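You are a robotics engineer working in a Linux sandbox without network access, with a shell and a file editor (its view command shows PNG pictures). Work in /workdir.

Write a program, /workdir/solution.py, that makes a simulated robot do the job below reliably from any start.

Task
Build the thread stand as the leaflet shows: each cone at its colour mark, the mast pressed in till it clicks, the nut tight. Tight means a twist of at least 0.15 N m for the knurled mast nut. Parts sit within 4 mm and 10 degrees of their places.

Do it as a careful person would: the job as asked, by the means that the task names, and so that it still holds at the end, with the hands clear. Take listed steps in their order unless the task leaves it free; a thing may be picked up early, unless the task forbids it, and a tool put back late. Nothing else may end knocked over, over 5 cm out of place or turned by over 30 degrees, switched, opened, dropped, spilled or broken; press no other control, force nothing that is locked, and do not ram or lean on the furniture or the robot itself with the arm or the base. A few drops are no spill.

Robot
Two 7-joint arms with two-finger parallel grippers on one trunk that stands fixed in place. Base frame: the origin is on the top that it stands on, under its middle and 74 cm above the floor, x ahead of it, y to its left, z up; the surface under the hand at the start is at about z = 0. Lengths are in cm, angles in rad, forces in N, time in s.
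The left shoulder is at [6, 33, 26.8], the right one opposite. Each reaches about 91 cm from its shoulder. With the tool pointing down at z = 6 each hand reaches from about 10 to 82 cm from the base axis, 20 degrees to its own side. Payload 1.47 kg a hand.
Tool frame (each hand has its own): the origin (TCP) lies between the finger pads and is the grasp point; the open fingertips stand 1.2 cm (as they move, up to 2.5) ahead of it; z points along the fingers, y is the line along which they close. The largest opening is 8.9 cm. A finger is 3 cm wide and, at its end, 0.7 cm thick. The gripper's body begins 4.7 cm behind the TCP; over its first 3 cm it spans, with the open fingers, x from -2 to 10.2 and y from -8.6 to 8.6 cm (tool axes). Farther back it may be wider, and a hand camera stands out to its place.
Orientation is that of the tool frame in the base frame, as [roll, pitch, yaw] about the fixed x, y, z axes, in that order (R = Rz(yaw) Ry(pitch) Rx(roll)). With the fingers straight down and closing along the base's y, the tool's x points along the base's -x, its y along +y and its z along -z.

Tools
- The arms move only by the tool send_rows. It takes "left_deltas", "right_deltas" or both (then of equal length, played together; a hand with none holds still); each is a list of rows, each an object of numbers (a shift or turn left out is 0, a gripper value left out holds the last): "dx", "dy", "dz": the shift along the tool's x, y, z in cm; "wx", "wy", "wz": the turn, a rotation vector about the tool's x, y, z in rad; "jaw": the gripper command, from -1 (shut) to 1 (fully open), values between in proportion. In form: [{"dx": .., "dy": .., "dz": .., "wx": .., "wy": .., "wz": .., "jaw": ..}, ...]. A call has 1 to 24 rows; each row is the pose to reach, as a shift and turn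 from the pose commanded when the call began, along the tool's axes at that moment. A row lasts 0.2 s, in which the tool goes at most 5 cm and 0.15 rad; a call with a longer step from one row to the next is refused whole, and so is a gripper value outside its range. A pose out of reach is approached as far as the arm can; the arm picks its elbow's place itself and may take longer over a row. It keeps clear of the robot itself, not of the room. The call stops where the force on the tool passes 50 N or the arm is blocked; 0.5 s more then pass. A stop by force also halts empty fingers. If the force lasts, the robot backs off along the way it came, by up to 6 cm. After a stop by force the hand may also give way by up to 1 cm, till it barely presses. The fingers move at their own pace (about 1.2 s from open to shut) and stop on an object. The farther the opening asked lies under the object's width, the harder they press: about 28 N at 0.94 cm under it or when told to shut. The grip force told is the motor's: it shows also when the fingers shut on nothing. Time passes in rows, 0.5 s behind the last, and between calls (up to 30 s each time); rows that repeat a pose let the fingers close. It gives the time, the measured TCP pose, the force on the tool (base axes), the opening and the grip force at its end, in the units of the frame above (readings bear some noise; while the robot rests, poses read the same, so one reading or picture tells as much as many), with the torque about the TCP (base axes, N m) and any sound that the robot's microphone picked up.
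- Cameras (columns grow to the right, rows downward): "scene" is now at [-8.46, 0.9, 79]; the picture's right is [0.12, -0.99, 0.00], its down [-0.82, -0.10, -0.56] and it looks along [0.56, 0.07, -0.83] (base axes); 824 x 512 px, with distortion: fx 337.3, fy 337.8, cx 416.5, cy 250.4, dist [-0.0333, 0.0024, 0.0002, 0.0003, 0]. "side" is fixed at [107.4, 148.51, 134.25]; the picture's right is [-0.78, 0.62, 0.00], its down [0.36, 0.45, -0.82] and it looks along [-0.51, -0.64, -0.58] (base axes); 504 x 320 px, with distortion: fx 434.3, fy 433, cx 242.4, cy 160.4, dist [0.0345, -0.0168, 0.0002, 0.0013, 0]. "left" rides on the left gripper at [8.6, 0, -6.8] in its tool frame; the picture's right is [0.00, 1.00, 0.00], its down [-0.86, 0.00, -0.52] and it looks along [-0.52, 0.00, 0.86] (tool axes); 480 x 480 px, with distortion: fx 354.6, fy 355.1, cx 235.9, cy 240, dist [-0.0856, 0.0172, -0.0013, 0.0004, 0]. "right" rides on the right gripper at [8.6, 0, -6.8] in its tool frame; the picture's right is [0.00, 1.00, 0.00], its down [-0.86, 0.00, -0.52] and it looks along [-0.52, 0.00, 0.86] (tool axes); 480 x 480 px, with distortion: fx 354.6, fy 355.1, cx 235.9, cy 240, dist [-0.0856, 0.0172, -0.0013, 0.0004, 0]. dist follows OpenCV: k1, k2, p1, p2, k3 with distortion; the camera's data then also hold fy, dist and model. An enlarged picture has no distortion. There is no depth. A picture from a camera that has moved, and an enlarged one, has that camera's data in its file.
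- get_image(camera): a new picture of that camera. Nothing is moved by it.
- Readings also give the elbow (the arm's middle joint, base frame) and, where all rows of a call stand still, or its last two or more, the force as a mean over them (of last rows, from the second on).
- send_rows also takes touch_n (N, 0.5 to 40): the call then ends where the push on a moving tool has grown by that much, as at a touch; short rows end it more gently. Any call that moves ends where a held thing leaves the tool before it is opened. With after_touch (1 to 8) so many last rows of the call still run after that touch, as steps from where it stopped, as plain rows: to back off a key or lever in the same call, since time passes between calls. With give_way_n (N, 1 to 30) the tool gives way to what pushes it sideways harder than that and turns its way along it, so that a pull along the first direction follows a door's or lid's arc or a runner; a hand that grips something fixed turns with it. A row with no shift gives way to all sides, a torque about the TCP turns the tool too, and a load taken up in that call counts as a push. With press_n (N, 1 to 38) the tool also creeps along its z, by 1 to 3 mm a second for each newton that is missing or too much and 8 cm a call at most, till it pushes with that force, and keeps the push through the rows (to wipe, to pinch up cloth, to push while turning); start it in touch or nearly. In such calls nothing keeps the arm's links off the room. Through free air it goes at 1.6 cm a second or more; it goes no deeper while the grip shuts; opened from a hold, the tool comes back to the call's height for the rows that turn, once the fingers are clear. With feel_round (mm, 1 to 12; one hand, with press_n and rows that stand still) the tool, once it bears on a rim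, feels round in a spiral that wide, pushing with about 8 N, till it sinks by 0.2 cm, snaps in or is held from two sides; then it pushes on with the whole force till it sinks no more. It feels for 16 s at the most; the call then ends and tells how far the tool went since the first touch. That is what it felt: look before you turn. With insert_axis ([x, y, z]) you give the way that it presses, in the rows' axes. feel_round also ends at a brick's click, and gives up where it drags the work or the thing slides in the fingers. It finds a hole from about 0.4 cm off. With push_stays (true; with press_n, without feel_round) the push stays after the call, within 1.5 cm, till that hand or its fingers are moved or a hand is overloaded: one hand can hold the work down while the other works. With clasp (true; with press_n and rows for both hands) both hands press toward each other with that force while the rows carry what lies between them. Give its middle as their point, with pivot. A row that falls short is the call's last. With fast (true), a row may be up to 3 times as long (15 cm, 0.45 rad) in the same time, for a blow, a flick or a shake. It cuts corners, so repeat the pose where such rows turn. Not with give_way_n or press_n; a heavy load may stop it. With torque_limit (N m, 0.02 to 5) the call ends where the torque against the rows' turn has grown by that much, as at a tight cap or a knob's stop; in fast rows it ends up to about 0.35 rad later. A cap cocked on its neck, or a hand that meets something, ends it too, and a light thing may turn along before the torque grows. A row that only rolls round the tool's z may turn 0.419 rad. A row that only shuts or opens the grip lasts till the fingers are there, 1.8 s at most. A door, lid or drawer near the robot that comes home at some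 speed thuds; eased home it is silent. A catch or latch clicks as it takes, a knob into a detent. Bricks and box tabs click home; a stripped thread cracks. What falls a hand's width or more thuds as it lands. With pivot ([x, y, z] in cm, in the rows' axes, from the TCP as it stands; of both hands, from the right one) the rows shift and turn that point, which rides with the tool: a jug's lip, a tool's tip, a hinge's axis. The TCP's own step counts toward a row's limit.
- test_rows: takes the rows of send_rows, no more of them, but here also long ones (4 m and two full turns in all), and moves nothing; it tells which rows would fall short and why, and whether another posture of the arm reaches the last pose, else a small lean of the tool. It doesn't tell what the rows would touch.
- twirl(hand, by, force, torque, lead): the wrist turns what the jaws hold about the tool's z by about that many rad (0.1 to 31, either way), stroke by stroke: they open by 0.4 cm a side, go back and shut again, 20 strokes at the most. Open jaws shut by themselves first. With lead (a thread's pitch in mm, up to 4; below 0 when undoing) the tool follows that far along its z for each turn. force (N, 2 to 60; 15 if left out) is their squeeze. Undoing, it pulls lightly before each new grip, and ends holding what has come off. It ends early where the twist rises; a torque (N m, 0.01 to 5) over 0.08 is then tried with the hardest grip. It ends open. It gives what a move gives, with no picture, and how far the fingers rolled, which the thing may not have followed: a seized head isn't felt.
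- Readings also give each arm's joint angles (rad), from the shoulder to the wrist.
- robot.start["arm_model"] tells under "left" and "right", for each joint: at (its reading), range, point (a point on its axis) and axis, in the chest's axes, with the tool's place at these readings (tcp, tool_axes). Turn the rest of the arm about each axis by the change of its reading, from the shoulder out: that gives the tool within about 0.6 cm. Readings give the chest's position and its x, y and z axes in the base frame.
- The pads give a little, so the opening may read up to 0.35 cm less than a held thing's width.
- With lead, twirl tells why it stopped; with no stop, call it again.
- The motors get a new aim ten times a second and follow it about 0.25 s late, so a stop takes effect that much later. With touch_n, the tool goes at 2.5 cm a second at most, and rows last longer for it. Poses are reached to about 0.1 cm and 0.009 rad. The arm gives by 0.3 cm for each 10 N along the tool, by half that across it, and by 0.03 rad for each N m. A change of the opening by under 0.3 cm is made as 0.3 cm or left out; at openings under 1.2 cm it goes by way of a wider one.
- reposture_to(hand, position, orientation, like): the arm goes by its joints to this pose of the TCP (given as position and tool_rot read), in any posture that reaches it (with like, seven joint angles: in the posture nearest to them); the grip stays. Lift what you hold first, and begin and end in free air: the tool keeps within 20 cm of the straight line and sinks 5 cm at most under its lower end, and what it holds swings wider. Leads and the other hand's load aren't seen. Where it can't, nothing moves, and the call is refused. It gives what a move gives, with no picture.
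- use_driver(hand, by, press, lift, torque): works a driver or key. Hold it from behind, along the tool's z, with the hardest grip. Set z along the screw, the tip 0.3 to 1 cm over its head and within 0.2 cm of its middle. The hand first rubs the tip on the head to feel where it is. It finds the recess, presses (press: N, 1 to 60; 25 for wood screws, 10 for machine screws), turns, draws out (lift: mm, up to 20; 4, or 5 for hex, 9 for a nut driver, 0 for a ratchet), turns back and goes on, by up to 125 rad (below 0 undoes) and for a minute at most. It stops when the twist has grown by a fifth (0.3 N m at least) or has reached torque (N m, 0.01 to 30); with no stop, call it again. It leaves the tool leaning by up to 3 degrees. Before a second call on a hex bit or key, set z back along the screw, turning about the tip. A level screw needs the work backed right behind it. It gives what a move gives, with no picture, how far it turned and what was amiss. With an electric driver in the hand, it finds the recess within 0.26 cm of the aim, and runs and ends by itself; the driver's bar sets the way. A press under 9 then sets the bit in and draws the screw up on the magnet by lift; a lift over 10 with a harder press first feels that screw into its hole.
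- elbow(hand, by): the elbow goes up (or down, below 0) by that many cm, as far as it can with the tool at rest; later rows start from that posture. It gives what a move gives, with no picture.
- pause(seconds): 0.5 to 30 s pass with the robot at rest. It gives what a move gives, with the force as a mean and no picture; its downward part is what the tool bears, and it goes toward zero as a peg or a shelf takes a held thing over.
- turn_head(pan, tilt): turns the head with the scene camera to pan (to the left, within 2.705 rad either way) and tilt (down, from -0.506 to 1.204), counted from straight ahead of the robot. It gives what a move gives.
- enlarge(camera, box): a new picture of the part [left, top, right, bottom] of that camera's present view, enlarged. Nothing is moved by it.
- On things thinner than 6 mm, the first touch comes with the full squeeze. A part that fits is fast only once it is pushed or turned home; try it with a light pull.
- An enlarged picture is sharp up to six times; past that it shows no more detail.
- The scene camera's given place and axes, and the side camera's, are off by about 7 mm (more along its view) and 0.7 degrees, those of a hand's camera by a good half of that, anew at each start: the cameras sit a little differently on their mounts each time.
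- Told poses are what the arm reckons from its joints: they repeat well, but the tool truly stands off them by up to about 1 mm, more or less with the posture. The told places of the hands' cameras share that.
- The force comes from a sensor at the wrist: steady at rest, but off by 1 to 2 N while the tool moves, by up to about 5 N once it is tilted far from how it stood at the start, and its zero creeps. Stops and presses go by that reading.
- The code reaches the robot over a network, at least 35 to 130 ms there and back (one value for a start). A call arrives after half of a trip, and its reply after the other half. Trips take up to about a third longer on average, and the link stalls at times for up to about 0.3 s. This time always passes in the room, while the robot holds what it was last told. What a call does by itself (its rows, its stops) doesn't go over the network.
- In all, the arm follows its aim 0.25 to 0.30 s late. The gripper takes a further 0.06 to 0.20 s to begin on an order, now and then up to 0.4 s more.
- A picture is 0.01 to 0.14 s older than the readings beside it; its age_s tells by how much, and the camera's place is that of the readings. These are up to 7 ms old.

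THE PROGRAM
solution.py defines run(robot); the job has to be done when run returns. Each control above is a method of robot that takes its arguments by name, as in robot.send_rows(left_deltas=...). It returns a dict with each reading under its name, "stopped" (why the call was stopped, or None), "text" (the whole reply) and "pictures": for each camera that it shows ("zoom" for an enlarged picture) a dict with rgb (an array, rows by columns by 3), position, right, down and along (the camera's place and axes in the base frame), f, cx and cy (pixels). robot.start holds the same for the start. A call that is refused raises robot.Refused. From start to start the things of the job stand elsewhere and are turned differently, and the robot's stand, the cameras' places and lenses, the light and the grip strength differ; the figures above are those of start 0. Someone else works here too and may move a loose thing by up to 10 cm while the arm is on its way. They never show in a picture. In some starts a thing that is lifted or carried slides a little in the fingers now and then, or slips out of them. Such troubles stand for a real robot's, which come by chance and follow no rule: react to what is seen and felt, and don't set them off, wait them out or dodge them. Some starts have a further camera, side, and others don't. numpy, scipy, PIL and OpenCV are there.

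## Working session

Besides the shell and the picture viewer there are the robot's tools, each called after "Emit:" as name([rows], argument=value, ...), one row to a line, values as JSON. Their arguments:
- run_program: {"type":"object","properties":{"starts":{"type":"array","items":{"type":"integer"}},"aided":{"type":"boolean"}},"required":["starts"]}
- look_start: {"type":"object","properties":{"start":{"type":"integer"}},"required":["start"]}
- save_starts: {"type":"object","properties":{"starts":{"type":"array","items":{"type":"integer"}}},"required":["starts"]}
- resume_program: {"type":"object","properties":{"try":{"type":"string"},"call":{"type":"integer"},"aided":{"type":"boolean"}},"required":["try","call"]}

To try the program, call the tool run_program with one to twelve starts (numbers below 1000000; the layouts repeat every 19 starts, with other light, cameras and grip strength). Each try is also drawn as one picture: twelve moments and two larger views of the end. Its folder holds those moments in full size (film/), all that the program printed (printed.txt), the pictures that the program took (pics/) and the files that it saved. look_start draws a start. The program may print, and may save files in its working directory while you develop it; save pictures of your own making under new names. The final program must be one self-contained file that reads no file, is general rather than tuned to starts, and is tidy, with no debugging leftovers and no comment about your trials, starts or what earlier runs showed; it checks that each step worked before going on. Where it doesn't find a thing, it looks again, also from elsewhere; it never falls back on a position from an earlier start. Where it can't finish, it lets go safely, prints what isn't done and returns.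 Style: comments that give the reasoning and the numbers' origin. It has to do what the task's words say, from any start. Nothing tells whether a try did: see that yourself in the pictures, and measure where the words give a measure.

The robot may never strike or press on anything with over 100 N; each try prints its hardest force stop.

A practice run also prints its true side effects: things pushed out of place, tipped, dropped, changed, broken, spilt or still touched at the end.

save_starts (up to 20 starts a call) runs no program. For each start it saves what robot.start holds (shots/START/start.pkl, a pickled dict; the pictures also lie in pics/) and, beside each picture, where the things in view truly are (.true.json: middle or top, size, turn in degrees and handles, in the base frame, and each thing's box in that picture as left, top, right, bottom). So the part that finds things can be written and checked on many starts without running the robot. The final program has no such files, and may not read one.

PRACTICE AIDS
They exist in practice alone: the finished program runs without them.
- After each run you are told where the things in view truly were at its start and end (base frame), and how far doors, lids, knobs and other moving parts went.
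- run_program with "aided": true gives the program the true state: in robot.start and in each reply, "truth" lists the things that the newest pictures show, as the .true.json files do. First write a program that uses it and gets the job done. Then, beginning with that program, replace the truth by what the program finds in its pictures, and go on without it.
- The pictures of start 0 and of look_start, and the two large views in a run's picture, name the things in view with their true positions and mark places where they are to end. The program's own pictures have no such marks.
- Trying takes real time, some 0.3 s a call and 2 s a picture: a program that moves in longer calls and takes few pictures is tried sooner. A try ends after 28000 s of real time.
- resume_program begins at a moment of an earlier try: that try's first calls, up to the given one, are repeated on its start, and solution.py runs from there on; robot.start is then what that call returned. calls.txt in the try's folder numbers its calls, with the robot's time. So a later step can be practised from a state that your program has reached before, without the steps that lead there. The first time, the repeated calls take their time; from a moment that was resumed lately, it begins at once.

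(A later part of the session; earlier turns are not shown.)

Emit:
run_program(starts=[121,122,125,127,128,129,130,131,136,137])

```text
start 121: the program ran to its end; ended at 216 s after 122 calls; force stops 0; side effects: none; picture: runs/035_start121/film.png
truly, at the start (base frame, cm): thread stand base middle [46.5, 14.5, 1.8], turned 43.0 degrees; spool pin middle [37.2, -29.1, 5.7], turned 90.0 degrees; white cone saucer middle [63.7, -19.8, 1.5], turned 144.0 degrees; black cone holder middle [31.1, -28.4, 1.1], turned -65.0 degrees; red thread cone middle [35.4, 48.9, 5.3], turned 98.0 degrees; spool pin middle [37.2, -22.7, 5.7], turned 90.0 degrees; white cone saucer middle [51.9, -17.9, 1.8], turned 106.0 degrees; black cone holder middle [44.6, -15.1, 2.9], turned 76.0 degrees; yellow thread cone middle [37.2, 38.7, 5.3], turned -136.0 degrees; spool pin middle [37.1, -16.3, 5.7], turned 90.0 degrees; white cone saucer middle [60.7, -7.4, 1.8], turned 58.0 degrees; black cone holder middle [31.0, -17.0, 1.1], turned -86.0 degrees; teal thread cone middle [41.5, 56.3, 5.3], turned 98.0 degrees; spool pin middle [37.1, -9.9, 5.7], turned 90.0 degrees; white cone saucer middle [47.4, -8.1, 1.8], turned -33.0 degrees; black cone holder middle [43.7, -20.9, 2.9], turned -46.0 degrees
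truly, at the end (base frame, cm): thread stand base middle [46.5, 14.5, 1.8], turned 43.0 degrees; spool pin middle [38.1, 7.3, 5.3], turned 148.0 degrees; white cone saucer middle [63.7, -19.8, 1.5], turned 144.0 degrees; black cone holder middle [31.1, -28.4, 1.1], turned -65.0 degrees; red thread cone middle [35.4, 48.9, 5.3], turned 98.0 degrees; spool pin middle [42.8, 11.6, 5.3], turned 133.0 degrees; white cone saucer middle [51.9, -17.9, 1.8], turned 106.0 degrees; black cone holder middle [44.6, -15.1, 2.9], turned 76.0 degrees; yellow thread cone middle [37.2, 38.7, 5.3], turned -136.0 degrees; spool pin middle [37.1, -16.3, 5.7], turned 90.0 degrees; white cone saucer middle [60.7, -7.4, 1.8], turned 58.0 degrees; black cone holder middle [31.0, -17.0, 1.1], turned -86.0 degrees; teal thread cone middle [41.5, 56.3, 5.3], turned 98.0 degrees; spool pin middle [37.1, -9.9, 5.7], turned 90.0 degrees; white cone saucer middle [47.4, -8.1, 1.8], turned -33.0 degrees; black cone holder middle [43.7, -20.9, 2.9], turned -46.0 degrees
Trouble: the right arm has no free way.
Trouble: the right arm has no free way.
Trouble: the right arm has no free way.
Trouble: the right arm has no free way.
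Trouble: the right arm has no free way.
Trouble: the right arm has no free way.
Trouble: the right arm has no free way.
Trouble: the right arm has no free way.
Trouble: the right arm has no free way.
Trouble: the right arm has no free way.
Trouble: the right arm has no free way.
Trouble: the right arm has no free way.
Not done: pin, pin, saucer, saucer, saucer, saucer, holder, holder, holder, holder, red cone, yellow cone, teal cone, pink cone, mast, guide, nut, the mast's click, tightening the nut.

start 122: the program ran to its end; ended at 313 s after 53 calls; force stops 0; side effects: none; picture: runs/035_start122/film.png
truly, at the start (base frame, cm): thread stand base middle [45.4, 0.1, 1.8], turned -5.0 degrees; spool pin middle [39.0, -46.8, 5.7], turned 93.0 degrees; white cone saucer middle [53.8, -37.2, 1.8], turned -20.0 degrees; black cone holder middle [29.5, -23.9, 1.1], turned -135.0 degrees; red thread cone middle [37.7, 25.5, 5.3], turned -68.0 degrees; spool pin middle [38.7, -40.4, 5.7], turned 93.0 degrees; white cone saucer middle [43.1, -27.1, 1.8], turned 101.0 degrees; black cone holder middle [47.5, -47.5, 2.9], turned 99.0 degrees; yellow thread cone middle [33.6, 12.5, 5.3], turned 158.0 degrees; spool pin middle [38.3, -34.0, 5.7], turned 93.0 degrees; white cone saucer middle [64.1, -24.1, 1.6], turned -140.0 degrees; black cone holder middle [31.9, -46.8, 1.1], turned 109.0 degrees; teal thread cone middle [48.7, 32.8, 5.3], turned -84.0 degrees; spool pin middle [37.9, -27.6, 5.7], turned 93.0 degrees; white cone saucer middle [51.0, -27.9, 1.8], turned 93.0 degrees; black cone holder middle [32.1, -38.5, 1.1], turned -94.0 degrees
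truly, at the end (base frame, cm): thread stand base middle [45.4, 0.1, 1.8], turned -5.0 degrees; spool pin middle [39.0, -46.8, 5.7], turned 93.0 degrees; white cone saucer middle [53.8, -37.2, 1.8], turned -20.0 degrees; black cone holder middle [29.5, -23.9, 1.1], turned -135.0 degrees; red thread cone middle [37.7, 25.5, 5.3], turned -68.0 degrees; spool pin middle [38.7, -40.4, 5.7], turned 93.0 degrees; white cone saucer middle [43.1, -27.1, 1.8], turned 101.0 degrees; black cone holder middle [47.5, -47.5, 2.9], turned 99.0 degrees; yellow thread cone middle [33.6, 12.5, 5.3], turned 158.0 degrees; spool pin middle [38.3, -34.0, 5.7], turned 93.0 degrees; white cone saucer middle [64.1, -24.1, 1.6], turned -140.0 degrees; black cone holder middle [31.9, -46.8, 1.1], turned 109.0 degrees; teal thread cone middle [48.7, 32.8, 5.3], turned -84.0 degrees; spool pin middle [37.9, -27.6, 5.7], turned 93.0 degrees; white cone saucer middle [51.0, -27.9, 1.8], turned 93.0 degrees; black cone holder middle [32.1, -38.5, 1.1], turned -94.0 degrees
re
the left arm has no free way
the left arm has no free way
the left arm has no free way
the left arm has no free way
the left camera can't be brought to look there
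the left arm has no free way
the left arm has no free way
the left arm has no free way
the left arm has no free way
the left camera can't be brought to look there
the left arm has no free way
the left arm has no free way
the left arm has no free way
the left arm has no free way
the left camera can't be brought to look there
Trouble: the left camera's pictures of the base don't agree.
the left arm has no free way
the left arm has no free way
the left arm has no free way
the left arm has no free way
the left camera can't be brought to look there
the left arm has no free way
the left arm has no free way
the left arm has no free way
the left arm has no free way
the left camera can't be brought to look there
the left arm has no free way
the left arm has no free way
the left arm has no free way
the left arm has no free way
the left camera can't be brought to look there
the left arm has no free way
the left arm has no free way
the left arm has no free way
the left arm has no free way
the left camera can't be brought to look there
the left arm has no free way
the left arm has no free way
the left arm has no free way
the left arm has no free way
the left camera can't be brought to look there
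Trouble: the left camera's pictures of the base don't agree.
the left arm has no free way
the left arm has no free way
the left arm has no free way
the left arm has no free way
the left camera can't be brought to look there
the left arm has no free way
the left arm has no free way
the left arm has no free way
the left arm has no free way
the left camera can't be brought to look there
the left arm has no free way
the left arm has no free way
the left arm has no free way
the left arm has no free way
the left camera can't be brought to look there
the left arm has no free way
the left arm has no free way
the left arm has no free way
the left arm has no free way
the left camera can't be brought to look there
the left arm has no free way
the left arm has no free way
the left arm has no free way
the left arm has no free way
the left camera can't be brought to look there
Trouble: the left camera's pictures of the base don't agree.
Not done: pin, pin, pin, pin, saucer, saucer, saucer, saucer, holder, holder, holder, holder, red cone, yellow cone, teal cone, pink cone, mast, guide, nut, the mast's click, tightening the nut.

start 125: the program ran to its end; ended at 1568 s after 764 calls; force stops 0; side effects: none; picture: runs/035_start125/film.png
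truly, at the start (base frame, cm): thread stand base middle [52.3, 12.3, 1.8], turned -44.0 degrees; spool pin middle [38.2, -27.0, 5.7], turned 90.0 degrees; white cone saucer middle [44.0, -15.8, 1.8], turned -70.0 degrees; black cone holder middle [51.7, -18.4, 2.9], turned -39.0 degrees; red thread cone middle [37.5, 49.4, 5.3], turned 80.0 degrees; spool pin middle [38.2, -20.6, 5.7], turned 90.0 degrees; white cone saucer middle [59.7, -17.3, 1.8], turned 90.0 degrees; black cone holder middle [57.8, -24.3, 2.9], turned 35.0 degrees; yellow thread cone middle [34.5, 37.0, 5.3], turned 131.0 degrees; spool pin middle [38.2, -14.2, 5.7], turned 90.0 degrees; white cone saucer middle [33.3, -8.5, 1.4], turned -92.0 degrees; black cone holder middle [32.2, -18.8, 1.1], turned 94.0 degrees; teal thread cone middle [40.6, 57.7, 5.3], turned 56.0 degrees; spool pin middle [38.2, -7.8, 5.7], turned 90.0 degrees; white cone saucer middle [63.5, -10.0, 1.8], turned -77.0 degrees; black cone holder middle [41.0, -23.8, 2.9], turned 169.0 degrees
truly, at the end (base frame, cm): thread stand base middle [52.3, 12.3, 1.8], turned -44.0 degrees; white cone saucer middle [56.0, 9.3, 2.7], turned -68.0 degrees; black cone holder middle [56.0, 9.4, 4.1], turned 60.0 degrees; red thread cone middle [44.8, 20.3, 6.5], turned 63.0 degrees; spool pin middle [49.3, 15.9, 5.3], turned 136.0 degrees; white cone saucer middle [49.3, 16.0, 2.7], turned 91.0 degrees; black cone holder middle [49.3, 16.0, 4.1], turned 80.0 degrees; yellow thread cone middle [49.3, 15.9, 6.5], turned 87.0 degrees; spool pin middle [56.0, 9.4, 5.3], turned 131.0 degrees; white cone saucer middle [60.5, 4.9, 2.7], turned -97.0 degrees; teal thread cone middle [56.0, 9.5, 6.5], turned 10.0 degrees; spool pin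 middle [60.5, 5.0, 5.3], turned 106.0 degrees; white cone saucer middle [44.7, 20.3, 2.7], turned -17.0 degrees; black cone holder middle [44.8, 20.3, 4.1], turned -130.0 degrees; pink thread cone middle [60.6, 5.0, 6.5], turned -17.0 degrees; thread guide bar middle [52.6, 12.6, 17.8], turned -44.0 degrees
Trouble: the saucer is no longer where it was.
Trouble: the saucer slipped out of the left hand.
Trouble: the holder slipped out of the right hand.
Trouble: the fingers have no room round the holder.
Trouble: the right hand met something.
Trouble: the red cone slipped out of the left hand.
Trouble: the yellow cone slipped out of the left hand.
The thread stand is built.

start 127: the program ran to its end; ended at 895 s after 443 calls; force stops 0; side effects: none; picture: runs/035_start127/film.png
truly, at the start (base frame, cm): thread stand base middle [46.5, -1.2, 1.8], turned 3.0 degrees; spool pin middle [39.7, -47.4, 5.7], turned 92.0 degrees; white cone saucer middle [51.4, -36.4, 1.8], turned -54.0 degrees; black cone holder middle [52.8, -44.0, 2.9], turned 43.0 degrees; red thread cone middle [35.9, 22.6, 5.3], turned -167.0 degrees; spool pin middle [39.5, -41.0, 5.7], turned 92.0 degrees; white cone saucer middle [60.4, -38.5, 1.8], turned 177.0 degrees; black cone holder middle [44.0, -26.9, 2.9], turned 9.0 degrees; yellow thread cone middle [43.8, 12.1, 5.3], turned -47.0 degrees; spool pin middle [39.2, -34.6, 5.7], turned 92.0 degrees; white cone saucer middle [60.4, -28.4, 1.8], turned 92.0 degrees; black cone holder middle [58.5, -48.8, 2.9], turned -133.0 degrees; teal thread cone middle [42.7, 34.2, 5.3], turned 106.0 degrees; spool pin middle [38.9, -28.2, 5.7], turned 92.0 degrees; white cone saucer middle [52.7, -26.8, 1.8],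 turned 43.0 degrees; black cone holder middle [32.0, -43.2, 1.1], turned 98.0 degrees
truly, at the end (base frame, cm): thread stand base middle [46.5, -1.2, 1.8], turned 3.0 degrees; spool pin middle [35.5, -1.3, 5.3], turned 138.0 degrees; white cone saucer middle [51.1, -0.5, 2.7], turned -20.0 degrees; black cone holder middle [41.7, -1.0, 4.1], turned 89.0 degrees; red thread cone middle [35.9, 22.6, 5.3], turned -167.0 degrees; spool pin middle [41.8, -1.0, 5.3], turned 138.0 degrees; white cone saucer middle [57.4, -0.2, 2.7], turned -153.0 degrees; black cone holder middle [35.5, -1.3, 4.1], turned 40.0 degrees; yellow thread cone middle [43.8, 12.1, 5.3], turned -47.0 degrees; spool pin middle [51.2, -0.5, 5.3], turned 138.0 degrees; white cone saucer middle [41.8, -1.0, 2.7], turned 126.0 degrees; black cone holder middle [51.2, -0.4, 4.1], turned -83.0 degrees; teal thread cone middle [42.7, 34.2, 5.3], turned 106.0 degrees; spool pin middle [57.5, -0.1, 5.3], turned 139.0 degrees; white cone saucer middle [35.4, -1.3, 2.7], turned 76.0 degrees; black cone holder middle [57.5, -0.2, 4.1], turned -43.0 degrees
Trouble: the saucer is no longer where it was.
Trouble: the left arm has no free way.
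Trouble: the left arm has no free way.
Trouble: the left arm has no free way.
Trouble: the left arm has no free way.
Trouble: the left arm has no free way.
Trouble: the left arm has no free way.
Trouble: the left arm has no free way.
Trouble: the left arm has no free way.
Trouble: the left arm has no free way.
Trouble: the left arm has no free way.
Not done: red cone, yellow cone, teal cone, pink cone, mast, guide, nut, the mast's click, tightening the nut.

start 128: the program ran to its end; ended at 816 s after 432 calls; force stops 0; side effects: none; picture: runs/035_start128/film.png
truly, at the start (base frame, cm): thread stand base middle [48.4, 18.2, 1.8], turned 10.0 degrees; spool pin middle [34.8, -24.3, 5.7], turned 82.0 degrees; white cone saucer middle [40.0, -27.1, 1.8], turned 94.0 degrees; black cone holder middle [49.4, -27.7, 2.9], turned -149.0 degrees; red thread cone middle [35.2, 48.3, 5.3], turned 166.0 degrees; spool pin middle [35.8, -18.0, 5.7], turned 82.0 degrees; white cone saucer middle [56.8, -19.7, 1.8], turned -2.0 degrees; black cone holder middle [39.8, -12.4, 2.9], turned 171.0 degrees; yellow thread cone middle [38.9, 36.0, 5.3], turned 99.0 degrees; spool pin middle [36.7, -11.7, 5.7], turned 82.0 degrees; white cone saucer middle [63.8, -9.6, 1.5], turned 110.0 degrees; black cone holder middle [54.7, -8.2, 2.9], turned -31.0 degrees; teal thread cone middle [46.8, 55.3, 5.3], turned 103.0 degrees; spool pin middle [37.7, -5.3, 5.7], turned 82.0 degrees; white cone saucer middle [47.8, -8.1, 1.8], turned 71.0 degrees; black cone holder middle [57.9, -29.0, 2.9], turned -92.0 degrees
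truly, at the end (base frame, cm): thread stand base middle [48.4, 18.2, 1.8], turned 10.0 degrees; spool pin middle [37.5, 16.5, 5.3], turned 146.0 degrees; white cone saucer middle [59.2, 20.6, 2.7], turned -180.0 degrees; black cone holder middle [49.5, -10.0, 2.9], turned -134.0 degrees; red thread cone middle [35.2, 48.3, 5.3], turned 166.0 degrees; spool pin middle [43.8, 17.8, 5.3], turned 130.0 degrees; white cone saucer middle [37.5, 16.6, 2.7], turned 38.0 degrees; black cone holder middle [39.8, -12.4, 2.9], turned 171.0 degrees; yellow thread cone middle [38.9, 36.0, 5.3], turned 99.0 degrees; spool pin middle [53.0, 19.5, 5.3], turned 130.0 degrees; white cone saucer middle [53.0, 19.5, 2.7], turned 146.0 degrees; black cone holder middle [46.5, 0.5, 1.7], turned -16.0 degrees; teal thread cone middle [46.8, 55.3, 5.3], turned 103.0 degrees; spool pin middle [59.2, 20.6, 5.3], turned 116.0 degrees; white cone saucer middle [43.8, 17.8, 2.7], turned 111.0 degrees; black cone holder middle [46.6, -20.5, 2.9], turned -91.0 degrees
Trouble: the pin is not where it should be seen.
Trouble: the pin is not where it should be seen.
Trouble: the pin is not where it should be seen.
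Trouble: the part had to be set down for a new grasp.
Trouble: the pin is not where it should be seen.
Trouble: the pin is not where it should be seen.
Trouble: the pin is not where it should be seen.
Trouble: the part had to be set down for a new grasp.
Trouble: the pin is not where it should be seen.
Trouble: the pin is not where it should be seen.
Not done: holder, holder, holder, holder, red cone, yellow cone, teal cone, pink cone, mast, guide, nut, the mast's click, tightening the nut.

start 129: the program ran to its end; ended at 1350 s after 665 calls; force stops 0; side effects: none; picture: runs/035_start129/film.png
truly, at the start (base frame, cm): thread stand base middle [46.8, 4.4, 1.8], turned 161.0 degrees; spool pin middle [37.5, -37.6, 5.7], turned 90.0 degrees; white cone saucer middle [57.0, -40.4, 1.8], turned -178.0 degrees; black cone holder middle [52.4, -27.1, 2.9], turned -139.0 degrees; red thread cone middle [38.3, 38.0, 5.3], turned 3.0 degrees; spool pin middle [37.5, -31.2, 5.7], turned 90.0 degrees; white cone saucer middle [45.3, -32.7, 1.8], turned -141.0 degrees; black cone holder middle [47.0, -39.7, 2.9], turned 117.0 degrees; yellow thread cone middle [34.6, 15.7, 3.2], turned -116.0 degrees; spool pin middle [37.5, -24.8, 5.7], turned 90.0 degrees; white cone saucer middle [60.9, -17.1, 1.8], turned -9.0 degrees; black cone holder middle [58.9, -22.7, 2.9], turned -177.0 degrees; teal thread cone middle [43.9, 45.0, 5.3], turned -74.0 degrees; spool pin middle [37.5, -18.4, 5.7], turned 90.0 degrees; white cone saucer middle [44.4, -16.7, 1.8], turned -87.0 degrees; black cone holder middle [52.9, -33.2, 2.9], turned -142.0 degrees
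truly, at the end (base frame, cm): thread stand base middle [46.8, 4.4, 1.8], turned 161.0 degrees; spool pin middle [57.0, 0.2, 5.3], turned 140.0 degrees; white cone saucer middle [36.3, 7.5, 2.7], turned -140.0 degrees; black cone holder middle [51.1, 2.4, 4.1], turned -112.0 degrees; red thread cone middle [57.0, 0.2, 6.5], turned -46.0 degrees; spool pin middle [51.1, 2.3, 5.3], turned 130.0 degrees; white cone saucer middle [42.2, 5.5, 2.7], turned -102.0 degrees; black cone holder middle [36.3, 7.5, 4.1], turned 175.0 degrees; yellow thread cone middle [51.1, 2.3, 6.5], turned -128.0 degrees; spool pin middle [42.2, 5.5, 5.3], turned 133.0 degrees; white cone saucer middle [51.0, 2.3, 2.7], turned -13.0 degrees; black cone holder middle [57.0, 0.2, 4.1], turned -167.0 degrees; teal thread cone middle [42.2, 5.4, 6.5], turned -114.0 degrees; spool pin middle [36.3, 7.5, 5.3], turned 130.0 degrees; white cone saucer middle [57.0, 0.3, 2.7], turned -75.0 degrees; black cone holder middle [42.2, 5.5, 4.1], turned -103.0 degrees
Trouble: the yellow cone is no longer where it was.
Trouble: no grasp brings the yellow cone to its place.
Trouble: no grasp brings the yellow cone to its place.
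The thread stand is built.

start 130: the program ran to its end; ended at 2948 s after 1685 calls; force stops 0; side effects: cone nut on the floor; picture: runs/035_start130/film.png
truly, at the start (base frame, cm): thread stand base middle [51.7, -9.4, 1.8], turned 136.0 degrees; spool pin middle [37.5, -47.6, 5.7], turned 90.0 degrees; white cone saucer middle [59.0, -46.5, 1.8], turned 90.0 degrees; black cone holder middle [54.4, -37.4, 2.9], turned -51.0 degrees; red thread cone middle [35.6, 34.7, 5.3], turned 59.0 degrees; spool pin middle [37.5, -41.2, 5.7], turned 90.0 degrees; white cone saucer middle [60.9, -39.0, 1.8], turned 177.0 degrees; black cone holder middle [62.0, -54.9, 1.1], turned -22.0 degrees; yellow thread cone middle [32.9, 25.9, 5.3], turned 35.0 degrees; spool pin middle [37.5, -34.8, 5.7], turned 90.0 degrees; white cone saucer middle [33.0, -36.3, 1.5], turned 96.0 degrees; black cone holder middle [30.1, -44.5, 1.1], turned 84.0 degrees; teal thread cone middle [50.6, 37.6, 5.3], turned 177.0 degrees; spool pin middle [37.5, -28.4, 5.7], turned 90.0 degrees; white cone saucer middle [44.7, -39.5, 1.8], turned -22.0 degrees; black cone holder middle [43.6, -48.3, 2.9], turned 131.0 degrees
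truly, at the end (base frame, cm): thread stand base middle [51.7, -9.4, 1.8], turned 136.0 degrees; spool pin middle [59.3, -17.3, 5.3], turned 121.0 degrees; white cone saucer middle [48.0, -6.5, 2.7], turned 121.0 degrees; black cone holder middle [59.4, -17.3, 4.1], turned -36.0 degrees; red thread cone middle [59.4, -17.4, 6.5], turned -14.0 degrees; white cone saucer middle [54.8, -12.9, 2.7], turned -168.0 degrees; black cone holder middle [48.0, -6.5, 4.1], turned -128.0 degrees; yellow thread cone middle [54.8, -13.0, 6.5], turned -24.0 degrees; white cone saucer middle [43.5, -2.1, 2.7], turned -142.0 degrees; black cone holder middle [43.5, -2.2, 4.1], turned -67.0 degrees; teal thread cone middle [48.1, -6.5, 6.5], turned 112.0 degrees; white cone saucer middle [59.3, -17.4, 2.7], turned 9.0 degrees; black cone holder middle [54.9, -12.9, 4.1], turned 160.0 degrees; pink thread cone middle [43.6, -2.2, 6.5], turned -78.0 degrees; thread guide bar middle [51.4, -9.8, 17.8], turned -44.0 degrees; thread stand mast middle [51.4, -9.7, 10.2], turned -44.0 degrees
Trouble: the teal cone is no longer where it was.
Trouble: the pin is not where it should be seen.
Trouble: the pin is not where it should be seen.
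Trouble: the pin is not where it should be seen.
Trouble: the part had to be set down for a new grasp.
Trouble: the pin is not where it should be seen.
Trouble: the pin is not where it should be seen.
Trouble: the nut slipped out of the left hand.
Trouble: no loose nut is known.
Trouble: no loose nut is known.
Trouble: no loose nut is known.
Trouble: no loose nut is known.
Trouble: no loose nut is known.
Trouble: no loose nut is known.
Trouble: no loose nut is known.
Trouble: no loose nut is known.
Trouble: no loose nut is known.
Not done: nut, tightening the nut.

start 131: the program ran to its end; ended at 1399 s after 679 calls; force stops 0; side effects: none; picture: runs/035_start131/film.png
truly, at the start (base frame, cm): thread stand base middle [49.5, -6.8, 1.8], turned 14.0 degrees; spool pin middle [35.4, -45.5, 5.7], turned 86.0 degrees; white cone saucer middle [54.5, -49.5, 1.8], turned 89.0 degrees; black cone holder middle [45.4, -44.5, 2.9], turned 139.0 degrees; red thread cone middle [38.0, 27.3, 5.3], turned 90.0 degrees; spool pin middle [35.8, -39.1, 5.7], turned 86.0 degrees; white cone saucer middle [62.6, -42.2, 1.4], turned -66.0 degrees; black cone holder middle [40.0, -40.8, 2.9], turned 13.0 degrees; yellow thread cone middle [37.7, 12.1, 5.3], turned 145.0 degrees; spool pin middle [36.2, -32.7, 5.7], turned 86.0 degrees; white cone saucer middle [54.6, -26.6, 1.8], turned -18.0 degrees; black cone holder middle [34.8, -52.5, 1.1], turned -159.0 degrees; teal thread cone middle [48.5, 34.1, 5.3], turned -4.0 degrees; spool pin middle [36.6, -26.3, 5.7], turned 86.0 degrees; white cone saucer middle [45.3, -28.2, 1.8], turned -35.0 degrees; black cone holder middle [40.1, -44.8, 2.9], turned 84.0 degrees
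truly, at the end (base frame, cm): thread stand base middle [49.5, -6.8, 1.8], turned 14.0 degrees; spool pin middle [38.7, -9.0, 5.3], turned 119.0 degrees; white cone saucer middle [53.9, -5.1, 2.7], turned 136.0 degrees; black cone holder middle [38.7, -9.0, 4.1], turned 168.0 degrees; red thread cone middle [38.7, -9.0, 6.5], turned 44.0 degrees; spool pin middle [44.8, -7.5, 5.3], turned 101.0 degrees; white cone saucer middle [38.6, -9.0, 2.7], turned -91.0 degrees; black cone holder middle [44.8, -7.6, 4.1], turned 26.0 degrees; yellow thread cone middle [44.8, -7.5, 6.5], turned 114.0 degrees; spool pin middle [53.9, -5.2, 5.3], turned 134.0 degrees; white cone saucer middle [60.0, -3.6, 2.7], turned 10.0 degrees; black cone holder middle [60.0, -3.6, 4.1], turned -64.0 degrees; teal thread cone middle [53.9, -5.1, 6.5], turned -40.0 degrees; spool pin middle [60.0, -3.6, 5.3], turned 119.0 degrees; white cone saucer middle [44.8, -7.5, 2.7], turned -21.0 degrees; black cone holder middle [53.9, -5.2, 4.1], turned 144.0 degrees
Trouble: the mast isn't seen at its place.
Trouble: the base is not where it should be seen.
Trouble: the base is not where it should be seen.
Trouble: the base is not where it should be seen.
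Trouble: the part had to be set down for a new grasp.
The thread stand is built.

start 136: the program ran to its end; ended at 1187 s after 581 calls; force stops 0; side effects: none; picture: runs/035_start136/film.png
truly, at the start (base frame, cm): thread stand base middle [50.1, 2.6, 1.8], turned -81.0 degrees; spool pin middle [36.4, -39.7, 5.7], turned 95.0 degrees; white cone saucer middle [57.1, -40.2, 1.8], turned 175.0 degrees; black cone holder middle [41.7, -27.2, 2.9], turned -140.0 degrees; red thread cone middle [35.0, 40.1, 5.3], turned 60.0 degrees; spool pin middle [35.9, -33.3, 5.7], turned 95.0 degrees; white cone saucer middle [56.9, -30.8, 1.8], turned 167.0 degrees; black cone holder middle [47.1, -34.6, 2.9], turned 23.0 degrees; yellow thread cone middle [37.3, 31.5, 5.3], turned -61.0 degrees; spool pin middle [35.4, -26.9, 5.7], turned 95.0 degrees; white cone saucer middle [56.4, -19.9, 1.8], turned 95.0 degrees; black cone holder middle [49.8, -26.8, 2.9], turned 163.0 degrees; teal thread cone middle [48.4, 44.2, 5.3], turned -11.0 degrees; spool pin middle [34.9, -20.5, 5.7], turned 95.0 degrees; white cone saucer middle [47.9, -20.6, 1.8], turned 95.0 degrees; black cone holder middle [46.2, -39.6, 2.9], turned -32.0 degrees
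truly, at the end (base frame, cm): thread stand base middle [50.1, 2.6, 1.8], turned -81.0 degrees; spool pin middle [49.0, 13.5, 5.3], turned 144.0 degrees; white cone saucer middle [49.0, 13.6, 2.7], turned -117.0 degrees; black cone holder middle [49.9, 7.3, 4.1], turned -101.0 degrees; red thread cone middle [49.0, 13.5, 6.5], turned 24.0 degrees; spool pin middle [49.9, 7.3, 5.3], turned 144.0 degrees; white cone saucer middle [49.9, 7.2, 2.7], turned 145.0 degrees; black cone holder middle [51.3, -2.1, 4.1], turned 49.0 degrees; yellow thread cone middle [49.9, 7.4, 6.5], turned -82.0 degrees; spool pin middle [51.3, -2.0, 5.3], turned 128.0 degrees; white cone saucer middle [52.3, -8.2, 2.7], turned 74.0 degrees; black cone holder middle [49.0, 13.6, 4.1], turned -160.0 degrees; teal thread cone middle [51.4, -2.0, 6.5], turned -62.0 degrees; spool pin middle [52.3, -8.2, 5.3], turned 114.0 degrees; white cone saucer middle [51.3, -1.9, 2.7], turned 115.0 degrees; black cone holder middle [52.3, -8.2, 4.1], turned 5.0 degrees
The thread stand is built.

start 137: the program ran to its end; ended at 1300 s after 584 calls; force stops 0; side effects: none; picture: runs/035_start137/film.png
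truly, at the start (base frame, cm): thread stand base middle [48.2, -13.1, 1.8], turned -180.0 degrees; spool pin middle [37.8, -49.3, 5.7], turned 92.0 degrees; white cone saucer middle [63.8, -51.4, 1.6], turned 9.0 degrees; black cone holder middle [43.5, -46.4, 2.9], turned 3.0 degrees; red thread cone middle [41.0, 29.4, 5.3], turned 7.0 degrees; spool pin middle [37.5, -42.9, 5.7], turned 92.0 degrees; white cone saucer middle [57.4, -41.9, 1.8], turned 17.0 degrees; black cone holder middle [30.4, -38.7, 1.1], turned -82.0 degrees; yellow thread cone middle [39.3, 18.2, 5.3], turned -180.0 degrees; spool pin middle [37.3, -36.5, 5.7], turned 92.0 degrees; white cone saucer middle [62.8, -31.4, 1.7], turned -61.0 degrees; black cone holder middle [30.7, -48.4, 1.1], turned -110.0 degrees; teal thread cone middle [44.5, 35.7, 5.3], turned 93.0 degrees; spool pin middle [37.0, -30.1, 5.7], turned 92.0 degrees; white cone saucer middle [50.3, -33.7, 1.8], turned -29.0 degrees; black cone holder middle [43.7, -29.5, 2.9], turned 173.0 degrees
truly, at the end (base frame, cm): thread stand base middle [48.2, -13.1, 1.8], turned -180.0 degrees; spool pin middle [48.2, -42.9, 1.7], turned 95.0 degrees; white cone saucer middle [63.8, -51.4, 1.6], turned 9.0 degrees; black cone holder middle [43.3, -46.6, 2.9], turned 12.0 degrees; red thread cone middle [41.0, 29.4, 5.3], turned 7.0 degrees; spool pin middle [59.2, -13.7, 5.3], turned 120.0 degrees; white cone saucer middle [57.4, -41.9, 1.8], turned 17.0 degrees; black cone holder middle [30.4, -38.7, 1.1], turned -82.0 degrees; yellow thread cone middle [39.3, 18.2, 5.3], turned -180.0 degrees; spool pin middle [52.9, -13.6, 5.3], turned 129.0 degrees; white cone saucer middle [62.8, -31.4, 1.7], turned -61.0 degrees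; black cone holder middle [30.7, -48.4, 1.1], turned -110.0 degrees; teal thread cone middle [44.5, 35.7, 5.3], turned 93.0 degrees; spool pin middle [43.5, -13.7, 5.3], turned 115.0 degrees; white cone saucer middle [50.3, -33.7, 1.8], turned -29.0 degrees; black cone holder middle [43.7, -29.5, 2.9], turned 173.0 degrees
Trouble: the pin slipped out of the right hand.
Trouble: the pin slipped out of the right hand.
Trouble: the pin slipped out of the right hand.
Trouble: the pin is no longer where it was.
Trouble: the pin is no longer where it was.
Trouble: the pin is no longer where it was.
Trouble: the pin is no longer where it was.
Trouble: the pin is no longer where it was.
Trouble: the pin is no longer where it was.
Trouble: the pin is no longer where it was.
Trouble: the pin is no longer where it was.
Trouble: the pin is no longer where it was.
Trouble: the pin is no longer where it was.
Not done: pin, saucer, saucer, saucer, saucer, holder, holder, holder, holder, red cone, yellow cone, teal cone, pink cone, mast, guide, nut, the mast's click, tightening the nut.
```

```bash
cd /workdir; ls runs | tail -14; for s in 121 122 127 128 130 137; do ls runs/035_start$s | tr '\n' ' '; ls runs/035_start$s/pics | wc -l; done; cat src/e_hand.py
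```

```text
031_start119
033_start117
034_start117
035_start121
035_start122
035_start125
035_start127
035_start128
035_start129
035_start130
035_start131
035_start136
035_start137
999_replay
calls.txt film film.png pics printed.txt solution.py 80
calls.txt film film.png pics printed.txt solution.py 68
calls.txt film film.png pics printed.txt solution.py 242
calls.txt film film.png pics printed.txt solution.py 234
calls.txt film film.png pics printed.txt solution.py 962
calls.txt film film.png pics printed.txt solution.py 366


# ---------------------------------------------------------------------------
# Moving an arm and taking pictures.
# ---------------------------------------------------------------------------

FREE_AIR = 2.0         # gap kept in moves by the joints, whose path is known only roughly
# The robot's own fixed parts: the two shoulders' pillars and the head's pole.
FIXTURES = [Thing("pillar", pose((6, y, 0)), Shape(tubes=[Tube(0, 27, 6.5, 6.5, 0)])) for y in (33, -33)] \
    + [Thing("pole", pose((-4, 0, 0)), Shape(tubes=[Tube(0, 90, 8, 8, 0)]))]
# The shop's furniture comes up to the table's rear edge, where an elbow that
# swings back would meet it: a round gift stand on the left and a counter with
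# a ledge. Both were measured in pictures of the turned head.
FURNITURE = [Thing("gift stand", pose((-36.7, 45.7, 0)), Shape(tubes=[Tube(0, 42, 23, 23, 0)])),
             Thing("counter", pose((-42, 0, 0)), Shape(boxes=[Box((60, 80, 22), (0, -12, 11)),
                                                              Box((60, 16, 32), (0, 20, 16))]))]
# No loose part is taller than a pin in its cup. Hands and loads travel above
# that height everywhere, since a thing may have been moved unseen.
CLUTTER = Thing("clutter", pose((50, 0, 0)), Shape(boxes=[Box((44, 140, 10.3), (0, 0, 5.15))]))
CRUISE = 10.3 + FREE_AIR + 0.2


class Trouble(Exception):
    """A step went otherwise than planned; the text tells how."""


class Refusal(Trouble):
    """The robot refused a call, so nothing has moved."""


class Hand:
    def __init__(self, rig, name):
        self.rig, self.name = rig, name
        self.model = ArmModel(rig.last, name)
        self.mount = np.zeros(6)
        self.camera = inverse(self.tool) @ View(rig.last["pictures"][name], self.mount).told
        self.held = None                 # what the fingers hold, posed in the tool frame
        self.taken = None                # the same, as it lay before
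        self.held_width = 0.0
        # The arm follows the commanded pose in steps of 1 mm and 0.009 rad. Moves
        # are reckoned from that pose, since the readings would add their rounding.
        self.aim = self.tool
        self.free_height = 0.0           # the tool's height before it went down among things

    @property
    def other(self):
        return next(hand for hand in self.rig.hands if hand is not self)

    def reading(self, what):
        return np.array(self.rig.last[f"{self.name}_{what}"], float)

    @property
    def tool(self):
        return pose(self.reading("position"), Rotation.from_euler("xyz", self.reading("tool_rot")).as_matrix())

    @property
    def joints(self):
        return self.reading("joint angles")

    @property
    def opening(self):
        return float(self.reading("gripper_width"))

    @property
    def load(self):
        """What the fingers hold, posed in the base frame."""
        return self.held.at(self.tool @ self.held.pose)

    def rough_balls(self):
        return np.vstack([self.model.links(self.joints)[1][0], carried(self.tool, ROUGH_GRIPPER)])

    def end_balls(self):
        balls = gripper_balls(self.opening)
        if self.held is None:
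            return balls
        points = apply(self.held.pose, self.held.shape.points)
        return np.vstack([balls, np.c_[points, np.full(len(points), 0.1)]])

    def clearance(self, joints, end_balls=None, other_arm=True):
        """For rows of joint angles, the gaps of the links' balls to the room
        and to the robot itself and, for a travel, those of gripper and load."""
        tools, links = self.model.links(joints)
        things = self.rig.things + FURNITURE
        if end_balls is not None:
            things += [CLUTTER] + ([self.other.load] if self.other.held else [])
        body = np.concatenate([links, carried(tools, ROUGH_GRIPPER)], 1)
        # The balls run from the shoulder (0 to 5) over the forearm (to 14) and
        # the wrist (from 17) to the gripper (the last eight).
        found = [gaps(links, things), gaps(body[:, 6:], FIXTURES, -np.inf),
                 gaps_between(body[:, 17:], body[:, :6]), gaps_between(body[:, -7:], body[:, 6:15])]
        if other_arm:
            found.append(gaps_between(body, self.other.rough_balls()) - 2)
        if end_balls is not None:
            ends = carried(tools, end_balls)
            found += [gaps(ends, things + FIXTURES), gaps_between(ends[:, ::3], body[:, :13])]
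        return np.concatenate(found, 1)

    def would_hide(self, joints, points):
        """Whether the arm in this posture hides most of the points from the scene camera."""
        (tool,), (links,) = self.model.links(joints)
        balls = np.vstack([links, carried(tool, ROUGH_GRIPPER[ROUGH_GRIPPER[:, 2] < -6])])
        return behind(balls, points, self.rig.first_view.eye[:3, 3]).mean() > 0.6

    def limit_shoulder(self):
        """The shoulder's housing bulges toward the leaflet and may not get past
        its corner, so the first joint's range is made to end there."""
        swing = np.zeros((80, 7))
        swing[:, 0] = np.linspace(self.joints[0], self.model.limits[0, 0], 80)
        blocked = gaps(self.model.links(swing)[1][:, :3], self.rig.things).min(1) < FREE_AIR
        if blocked.any():
            self.model.limits[0, 0] = swing[blocked.argmax(), 0] - 0.1

    def posture(self, tools):
        """The easiest way to hold the tool at these poses one after the other
        without a change of posture: its cost, and the joints for each pose."""
        families = []
        for tool in tools:
            found = self.model.postures(tool)
            found = found[self.model.strain(found) < 8]
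            if not len(found):
                return np.inf, None
            families.append(found)
        chains, cost = [families[0]], self.model.strain(families[0])
        for family in families[1:]:
            apart = np.linalg.norm(chains[0][:, None] - family, axis=2)
            chains.append(family[apart.argmin(1)])
            cost = np.maximum(cost, self.model.strain(chains[-1])) + 4 * np.maximum(apart.min(1) - 0.6, 0) ** 2
        cost = cost + 0.05 * np.linalg.norm(chains[-1] - self.joints, axis=1)
        order = np.argsort(cost)
        for some in (order[:1], order[1::4]):
            if len(some):
                picked = np.stack([chain[some] for chain in chains], 1)
                gap = self.clearance(picked.reshape(-1, 7), other_arm=False).reshape(len(some), -1).min(1)
                total = np.where(gap > FREE_AIR + 0.2, cost[some] + 0.3 * np.maximum(4 - gap, 0) ** 2, np.inf)
                if total.min() <= cost[some].min() + 0.1:
                    break
        return total.min(), picked[total.argmin()]

    def route(self, goal):
        """Postures that lead to the goal through free air. Where the straight
        way in the joints is blocked, the shortest chain over raised and
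        scattered postures is sought, testing only the links that it needs."""
        start, ends = self.joints, self.end_balls()
        # What is close at either end may stay nearly as close on the way.
        need = np.minimum(FREE_AIR, self.clearance([start, goal], ends).min(0) - 0.2)

        def passable(a, b):
            steps = int(abs(b - a).sum() / 0.03) + 3
            return (self.clearance(np.linspace(a, b, steps), ends) >= need).all()

        if passable(start, goal):
            return [goal]
        nodes = [start, goal]
        for q in (start, goal, (start + goal) / 2):
            nodes += [self.model.raised(q, rise) for rise in (5, 11, 20)]
        dice = np.random.default_rng(0)
        for spread in (0.3, 0.6, 1.0):
            scattered = start + dice.random((150, 1)) * (goal - start) + dice.normal(0, spread, (150, 7))
            scattered = scattered[self.model.strain(scattered) < 8]
            nodes += list(scattered[self.clearance(scattered, ends).min(1) > FREE_AIR][:25])
            lengths = np.linalg.norm(np.array(nodes)[:, None] - nodes, axis=2) + 0.2
            tested = set()
            for _ in range(150):
                before = dijkstra(lengths, indices=0, return_predecessors=True)[1]
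                if before[1] < 0:
                    break
                chain = [1]
                while chain[0] != 0:
                    chain.insert(0, before[chain[0]])
                for a, b in zip(chain, chain[1:]):
                    if (a, b) not in tested and not passable(nodes[a], nodes[b]):
                        lengths[a, b] = lengths[b, a] = 0
                        break
                    tested.add((a, b))
                else:
                    return [nodes[i] for i in chain[1:]]
        raise Trouble(f"the {self.name} arm has no free way")

    def follow(self, legs):
        """Go from posture to posture. The robot keeps the tool within 20 cm of
        the straight line and 5 cm under its lower end, so each leg is cut till
        it stays well inside that and is followed as it was planned. A leg that
        the robot refuses is cut too, since it is stricter with a load."""
        for _ in range(100):
            if not legs:
                return
            start, q = self.joints, legs[0]
            tools = self.model.links(np.linspace(start, q, 15))[0]
            places, tool = tools[:, :3, 3], tools[-1]
            stray = np.linalg.norm(places - np.linspace(places[0], places[-1], 15), axis=1).max()
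            legs.insert(0, (start + q) / 2)
            if stray > 12 or places[:, 2].min() < places[[0, -1], 2].min() - 3:
                continue
            try:
                reply = self.rig.call("reposture_to", hand=self.name, position=places[-1].tolist(), like=q.tolist(),
                                      orientation=Rotation.from_matrix(tool[:3, :3]).as_euler("xyz").tolist())
            except Refusal:
                if abs(q - start).max() < 0.2:
                    raise
                continue
            legs, self.free_height = legs[2:], tool[2, 3]
            self.arrived(tool)
            if reply["stopped"]:
                self.free_height = self.aim[2, 3] + 3
                raise Trouble(f"the {self.name} arm was stopped on its way: {reply['stopped']}")
        raise Trouble(f"the {self.name} arm doesn't follow its way")

    def travel(self, goal):
        """Go through free air to a posture. Where the robot refuses even a
        short leg, the way is laid higher, with its ends straight up and down."""
        heights = self.aim[2, 3], self.model.tool(goal)[2, 3]
        for extra in (0, 5, 12):
            if extra and self.aim[2, 3] < heights[0] + extra:
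                self.rise(heights[0] + extra - self.aim[2, 3], 1.5)
            with suppress(Refusal):
                self.follow(self.route(self.model.raised(goal, extra) if extra else goal))
                if extra:
                    self.approach(self.model.tool(goal))
                self.free_height = heights[1]
                return
        raise Trouble(f"the robot finds no way for the {self.name} arm")

    def arrived(self, aim):
        """Take note of a move. A stop or a press leaves the commanded pose
        unknown; it is then taken from the readings. Fingers that have lost
        their load go on to 1 cm under its width."""
        off = untwist(inverse(aim) @ self.tool)
        self.aim = aim if np.linalg.norm(off[:3]) < 0.17 and np.linalg.norm(off[3:]) < 0.013 else self.tool
        if self.aim is not aim: note("   aim reset", 10 * off[:3], 1000 * off[3:])  #DEV
        if self.held is not None and self.opening < self.held_width - 0.55:
            lost, self.held = self.load, None
            self.rig.traces.append(lost.middle)
            raise Trouble(f"the {lost.name} slipped out of the {self.name} hand")

    def send(self, steps, opening=None, **options):
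        """One call of send_rows; steps are shifts and turns in the tool frame."""
        rows = [dict(zip(("dx", "dy", "dz", "wx", "wy", "wz"), map(float, step))) for step in steps]
        if opening is not None:
            rows[0]["jaw"] = float(np.clip(2 * opening / FULL_OPENING - 1, -1, 1))
        reply, way = self.rig.call("send_rows", **{f"{self.name}_deltas": rows}, **options), np.array(steps[-1])
        if reply["stopped"]:
            way *= np.clip(undo(self.aim, self.tool[:3, 3]) @ way[:3] / (way[:3] @ way[:3] + 1e-9), 0, 1)
        self.arrived(self.aim @ twist(way))
        return reply

    def move(self, goal, pace=2.5, **touch):
        """Go straight to a tool pose, by pace cm a row. With touch_n the move
        may end at a touch, and tells whether it did."""
        way = untwist(inverse(self.aim) @ goal)
        if not np.linalg.norm(way[:3]) < 30:
            raise Trouble("a straight move that long was not planned")
        for count in range(int(max(np.linalg.norm(way[:3]) / pace, np.linalg.norm(way[3:]) / 0.1)) + 1, 0, -24):
            way = untwist(inverse(self.aim) @ goal)
            stopped = self.send([way * (i + 1) / count for i in range(min(count, 24))], **touch)["stopped"]
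            if stopped and not touch:
                raise Trouble(f"the {self.name} hand was stopped: {stopped}")
            if stopped:
                return True
        return False

    def approach(self, goal, pace=0.5):
        """Go among things, where nothing should be met. The force reading errs
        by up to 2 N in a move, so 5 N is a sure touch."""
        if self.move(goal, pace, touch_n=5):
            raise Trouble(f"the {self.name} hand met something")

    def rise(self, by, pace, **touch):
        """Go straight up, or down where by is below 0."""
        return self.move(shifted(self.aim, by * UP), pace, **touch)

    def withdraw(self):
        """Back up into free air, slowly while still close to things."""
        for most, pace in ((2, 0.5), (25, 1.5)):
            if self.free_height > self.aim[2, 3] + 0.3:
                self.rise(min(self.free_height - self.aim[2, 3], most), pace)

    def set_opening(self, opening):
        self.send([np.zeros(6)], opening)

    def look(self, points=None):
        """A picture of this hand's camera, enlarged round the points if given."""
        return self.rig.look(self.name, self.mount, points)

    def view_from(self, target, distance, earlier=()):
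        """Bring the camera to where it sees the target from that distance: an
        easy posture, with a line of sight and a roll unlike the earlier views'."""
        options = []
        for heading, lean in itertools.product(np.arange(12) * TAU / 12, (0.0, 0.3, 0.55, 0.85)):
            turn = spin(2, heading) @ spin(1, -lean) @ DOWN @ spin(2, np.pi / 2)
            tool = pose(target - distance * turn[:, 2], turn) @ inverse(self.camera)
            if gaps(carried(tool, self.end_balls()), self.rig.things + [CLUTTER]).min() < FREE_AIR + 0.2:
                continue
            cost, chain = self.posture([tool])
            for view in earlier:
                cost += 3 * np.exp(-(angle_between(turn[:, 2], view.eye[:3, 2]) / 0.45) ** 2)
                cost += 2 * np.exp(-(angle_between(turn[:, 0], view.eye[:3, 0]) / 0.9) ** 2)
            if np.isfinite(cost) and self.clearance(chain).min() > FREE_AIR:
                options.append((cost + 2 * (lean - 0.4) ** 2, chain[0]))
        for _, joints in sorted(options, key=lambda option: option[0])[:4]:
            try:
                return self.travel(joints)
            except Trouble as trouble:
                print(trouble)
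        raise Trouble(f"the {self.name} camera can't be brought to look there")

    def park(self):
        """Out to its own side, clear of the other arm and the scene camera's view."""
        place = np.array([30, 68 * np.sign(self.model.shoulder[1]), 36])
        if np.linalg.norm(self.tool[:3, 3] - place) > 1:
            plans = [self.posture([pose(place, spin(2, a) @ DOWN)]) for a in np.arange(8) * TAU / 8]
            self.travel(min(plans, key=lambda plan: plan[0])[1][0])


class Rig:
    """The robot, its newest readings, and the things known to be around it."""

    def __init__(self, robot):
        self.robot, self.last = robot, robot.start
        self.hands = [Hand(self, name) for name in ("left", "right")]
        self.scene_mount = np.zeros(6)
        self.things = []
        self.traces = []         # where things were last known that have gone since
        self.sounds = ""
        self.at_rest = True
        self.first_view = self.view("scene", robot.start["pictures"]["scene"], self.scene_mount)

    def replace(self, old, new):
        self.things[self.things.index(old)] = new
        return new

    def forget(self, thing):
        self.things.remove(thing)
        self.traces.append(thing.middle)

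    @contextmanager
    def supposing(self, old, new):
        """For planning: the things as they would be with one of them moved."""
        self.replace(old, new)
        try:
            yield
        finally:
            self.replace(new, old)

    def call(self, name, **arguments):
        try:
            reply = getattr(self.robot, name)(**arguments)
        except self.robot.Refused as refusal:
            raise Refusal(f"{name} was refused: {refusal}") from None
        self.sounds += str(reply.get("heard") or "")
        if "time_s" in reply:
            self.last, self.at_rest = reply, name == "pause"
        return reply

    def view(self, camera, picture, mount):
        """A picture with whatever of the robot may hide things in it."""
        view, balls = View(picture, mount, [t for t in self.things if t.kind == "leaflet"]), []
        for hand in self.hands:
            # The fingers' corners stand out of their balls by 0.12 cm, the body's by 0.5.
            gripper = gripper_balls(hand.opening)
            gripper[:, 3] += np.where(gripper[:, 2] > -5, 0.12, 0.5)
            if hand.name == camera:
                balls.append(carried(hand.tool, gripper[gripper[:, 2] > -5]))
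                # The hand is steered by the tool's readings, so its camera is placed by them too.
                view.told[:3, 3] = hand.tool[:3, 3] - view.told[:3, :3] @ inverse(hand.camera)[:3, 3]
            else:
                balls += [carried(hand.tool, gripper), hand.model.links(hand.joints)[1][0]]
        view.balls = np.vstack(balls)
        return view

    def look(self, camera, mount, points=None):
        if not self.at_rest:
            # The arm still creeps by half a millimetre just after a move.
            self.call("pause", seconds=0.6)
        if points is not None:
            whole = self.unenlarged(camera, mount)
            pixels, size = whole.project(points), np.array(whole.rgb.shape[1::-1])
            low, high = np.clip(pixels.min(0), 0, size), np.clip(pixels.max(0), 0, size)
            # Enlarging shows more detail up to six times, and keeps the picture's shape.
            half = size * max(((high - low) / size).max(), 1 / 6) / 2
            if half[0] < 0.45 * size[0]:
                middle = np.clip((low + high) / 2, half, size - half)
                box = np.r_[middle - half, middle + half].round().astype(int).tolist()
                return self.view(camera, self.call("enlarge", camera=camera, box=box)["pictures"]["zoom"], mount)
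        return self.view(camera, self.call("get_image", camera=camera)["pictures"][camera], mount)

    def unenlarged(self, camera, mount):
        """The camera as it stands now, for aiming an enlargement."""
        view = View(self.robot.start["pictures"][camera], mount)
        for hand in self.hands:
            if hand.name == camera:
                view.told = hand.tool @ hand.camera
        return view
```

```bash
cd /workdir; for s in 121 122 125 127 128 129 130 131 136 137; do echo $s $(stat -c %y runs/035_start$s/pics/* | sort | sed -n '1p;$p' | cut -c12-19) $(stat -c %y runs/035_start$s/film.png | cut -c12-19); done; tail -32 runs/035_start121/calls.txt | cut -c1-330; echo; head -24 runs/035_start122/calls.txt | cut -c1-330; echo; tail -30 runs/035_start127/calls.txt | cut -c1-330
```

```text
121 00:00:00 00:00:00 00:00:00
122 00:00:00 00:00:00 00:00:00
125 00:00:00 00:00:00 00:00:00
127 00:00:00 00:00:00 00:00:00
128 00:00:00 00:00:00 00:00:00
129 00:00:00 00:00:00 00:00:00
130 00:00:00 00:00:00 00:00:00
131 00:00:00 00:00:00 00:00:00
136 00:00:00 00:00:00 00:00:00
137 00:00:00 00:00:00 00:00:00
91 170.3 s send_rows
92 171.3 s send_rows
93 172.9 s send_rows
94 174.8 s send_rows
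95 176.0 s pause
96 176.0 s enlarge
97 177.6 s send_rows
98 179.3 s reposture_to
99 180.5 s pause
100 180.5 s enlarge
101 181.5 s send_rows
102 186.7 s send_rows
103 188.0 s send_rows
104 189.7 s send_rows
105 191.7 s send_rows
106 193.6 s reposture_to
107 194.3 s send_rows
108 195.5 s pause
109 195.5 s enlarge
110 195.6 s enlarge
111 200.7 s send_rows
112 201.9 s pause
113 201.9 s enlarge
114 202.0 s enlarge
115 204.4 s send_rows
116 207.2 s send_rows
117 210.0 s send_rows
118 211.1 s send_rows
119 212.5 s send_rows
120 214.5 s send_rows
121 215.6 s pause
122 215.7 s enlarge

1 3.2 s reposture_to
2 4.7 s reposture_to
3 6.4 s reposture_to
4 7.5 s pause
5 7.6 s enlarge
6 7.7 s enlarge
7 7.8 s enlarge
8 10.6 s send_rows
9 41.7 s pause
10 41.8 s enlarge
11 41.9 s enlarge
12 42.0 s enlarge
13 44.0 s send_rows
14 75.2 s pause
15 75.2 s enlarge
16 75.3 s enlarge
17 75.4 s enlarge
18 77.8 s send_rows
19 108.9 s pause
20 109.0 s enlarge
21 109.1 s enlarge
22 109.2 s enlarge
23 111.7 s send_rows
24 142.8 s pause

414 802.2 s send_rows
415 811.9 s pause
416 811.9 s enlarge
417 812.0 s enlarge
418 812.2 s enlarge
419 818.0 s send_rows
420 829.4 s pause
421 829.5 s enlarge
422 829.6 s enlarge
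423 829.7 s enlarge
424 835.5 s send_rows
425 847.6 s pause
426 847.7 s enlarge
427 847.8 s enlarge
428 848.0 s enlarge
429 853.6 s send_rows
430 863.2 s pause
431 863.3 s enlarge
432 863.4 s enlarge
433 863.5 s enlarge
434 868.8 s send_rows
435 879.1 s pause
436 879.2 s enlarge
437 879.3 s enlarge
438 879.5 s enlarge
439 884.1 s send_rows
440 894.3 s pause
441 894.4 s enlarge
442 894.5 s enlarge
443 894.6 s enlarge
```

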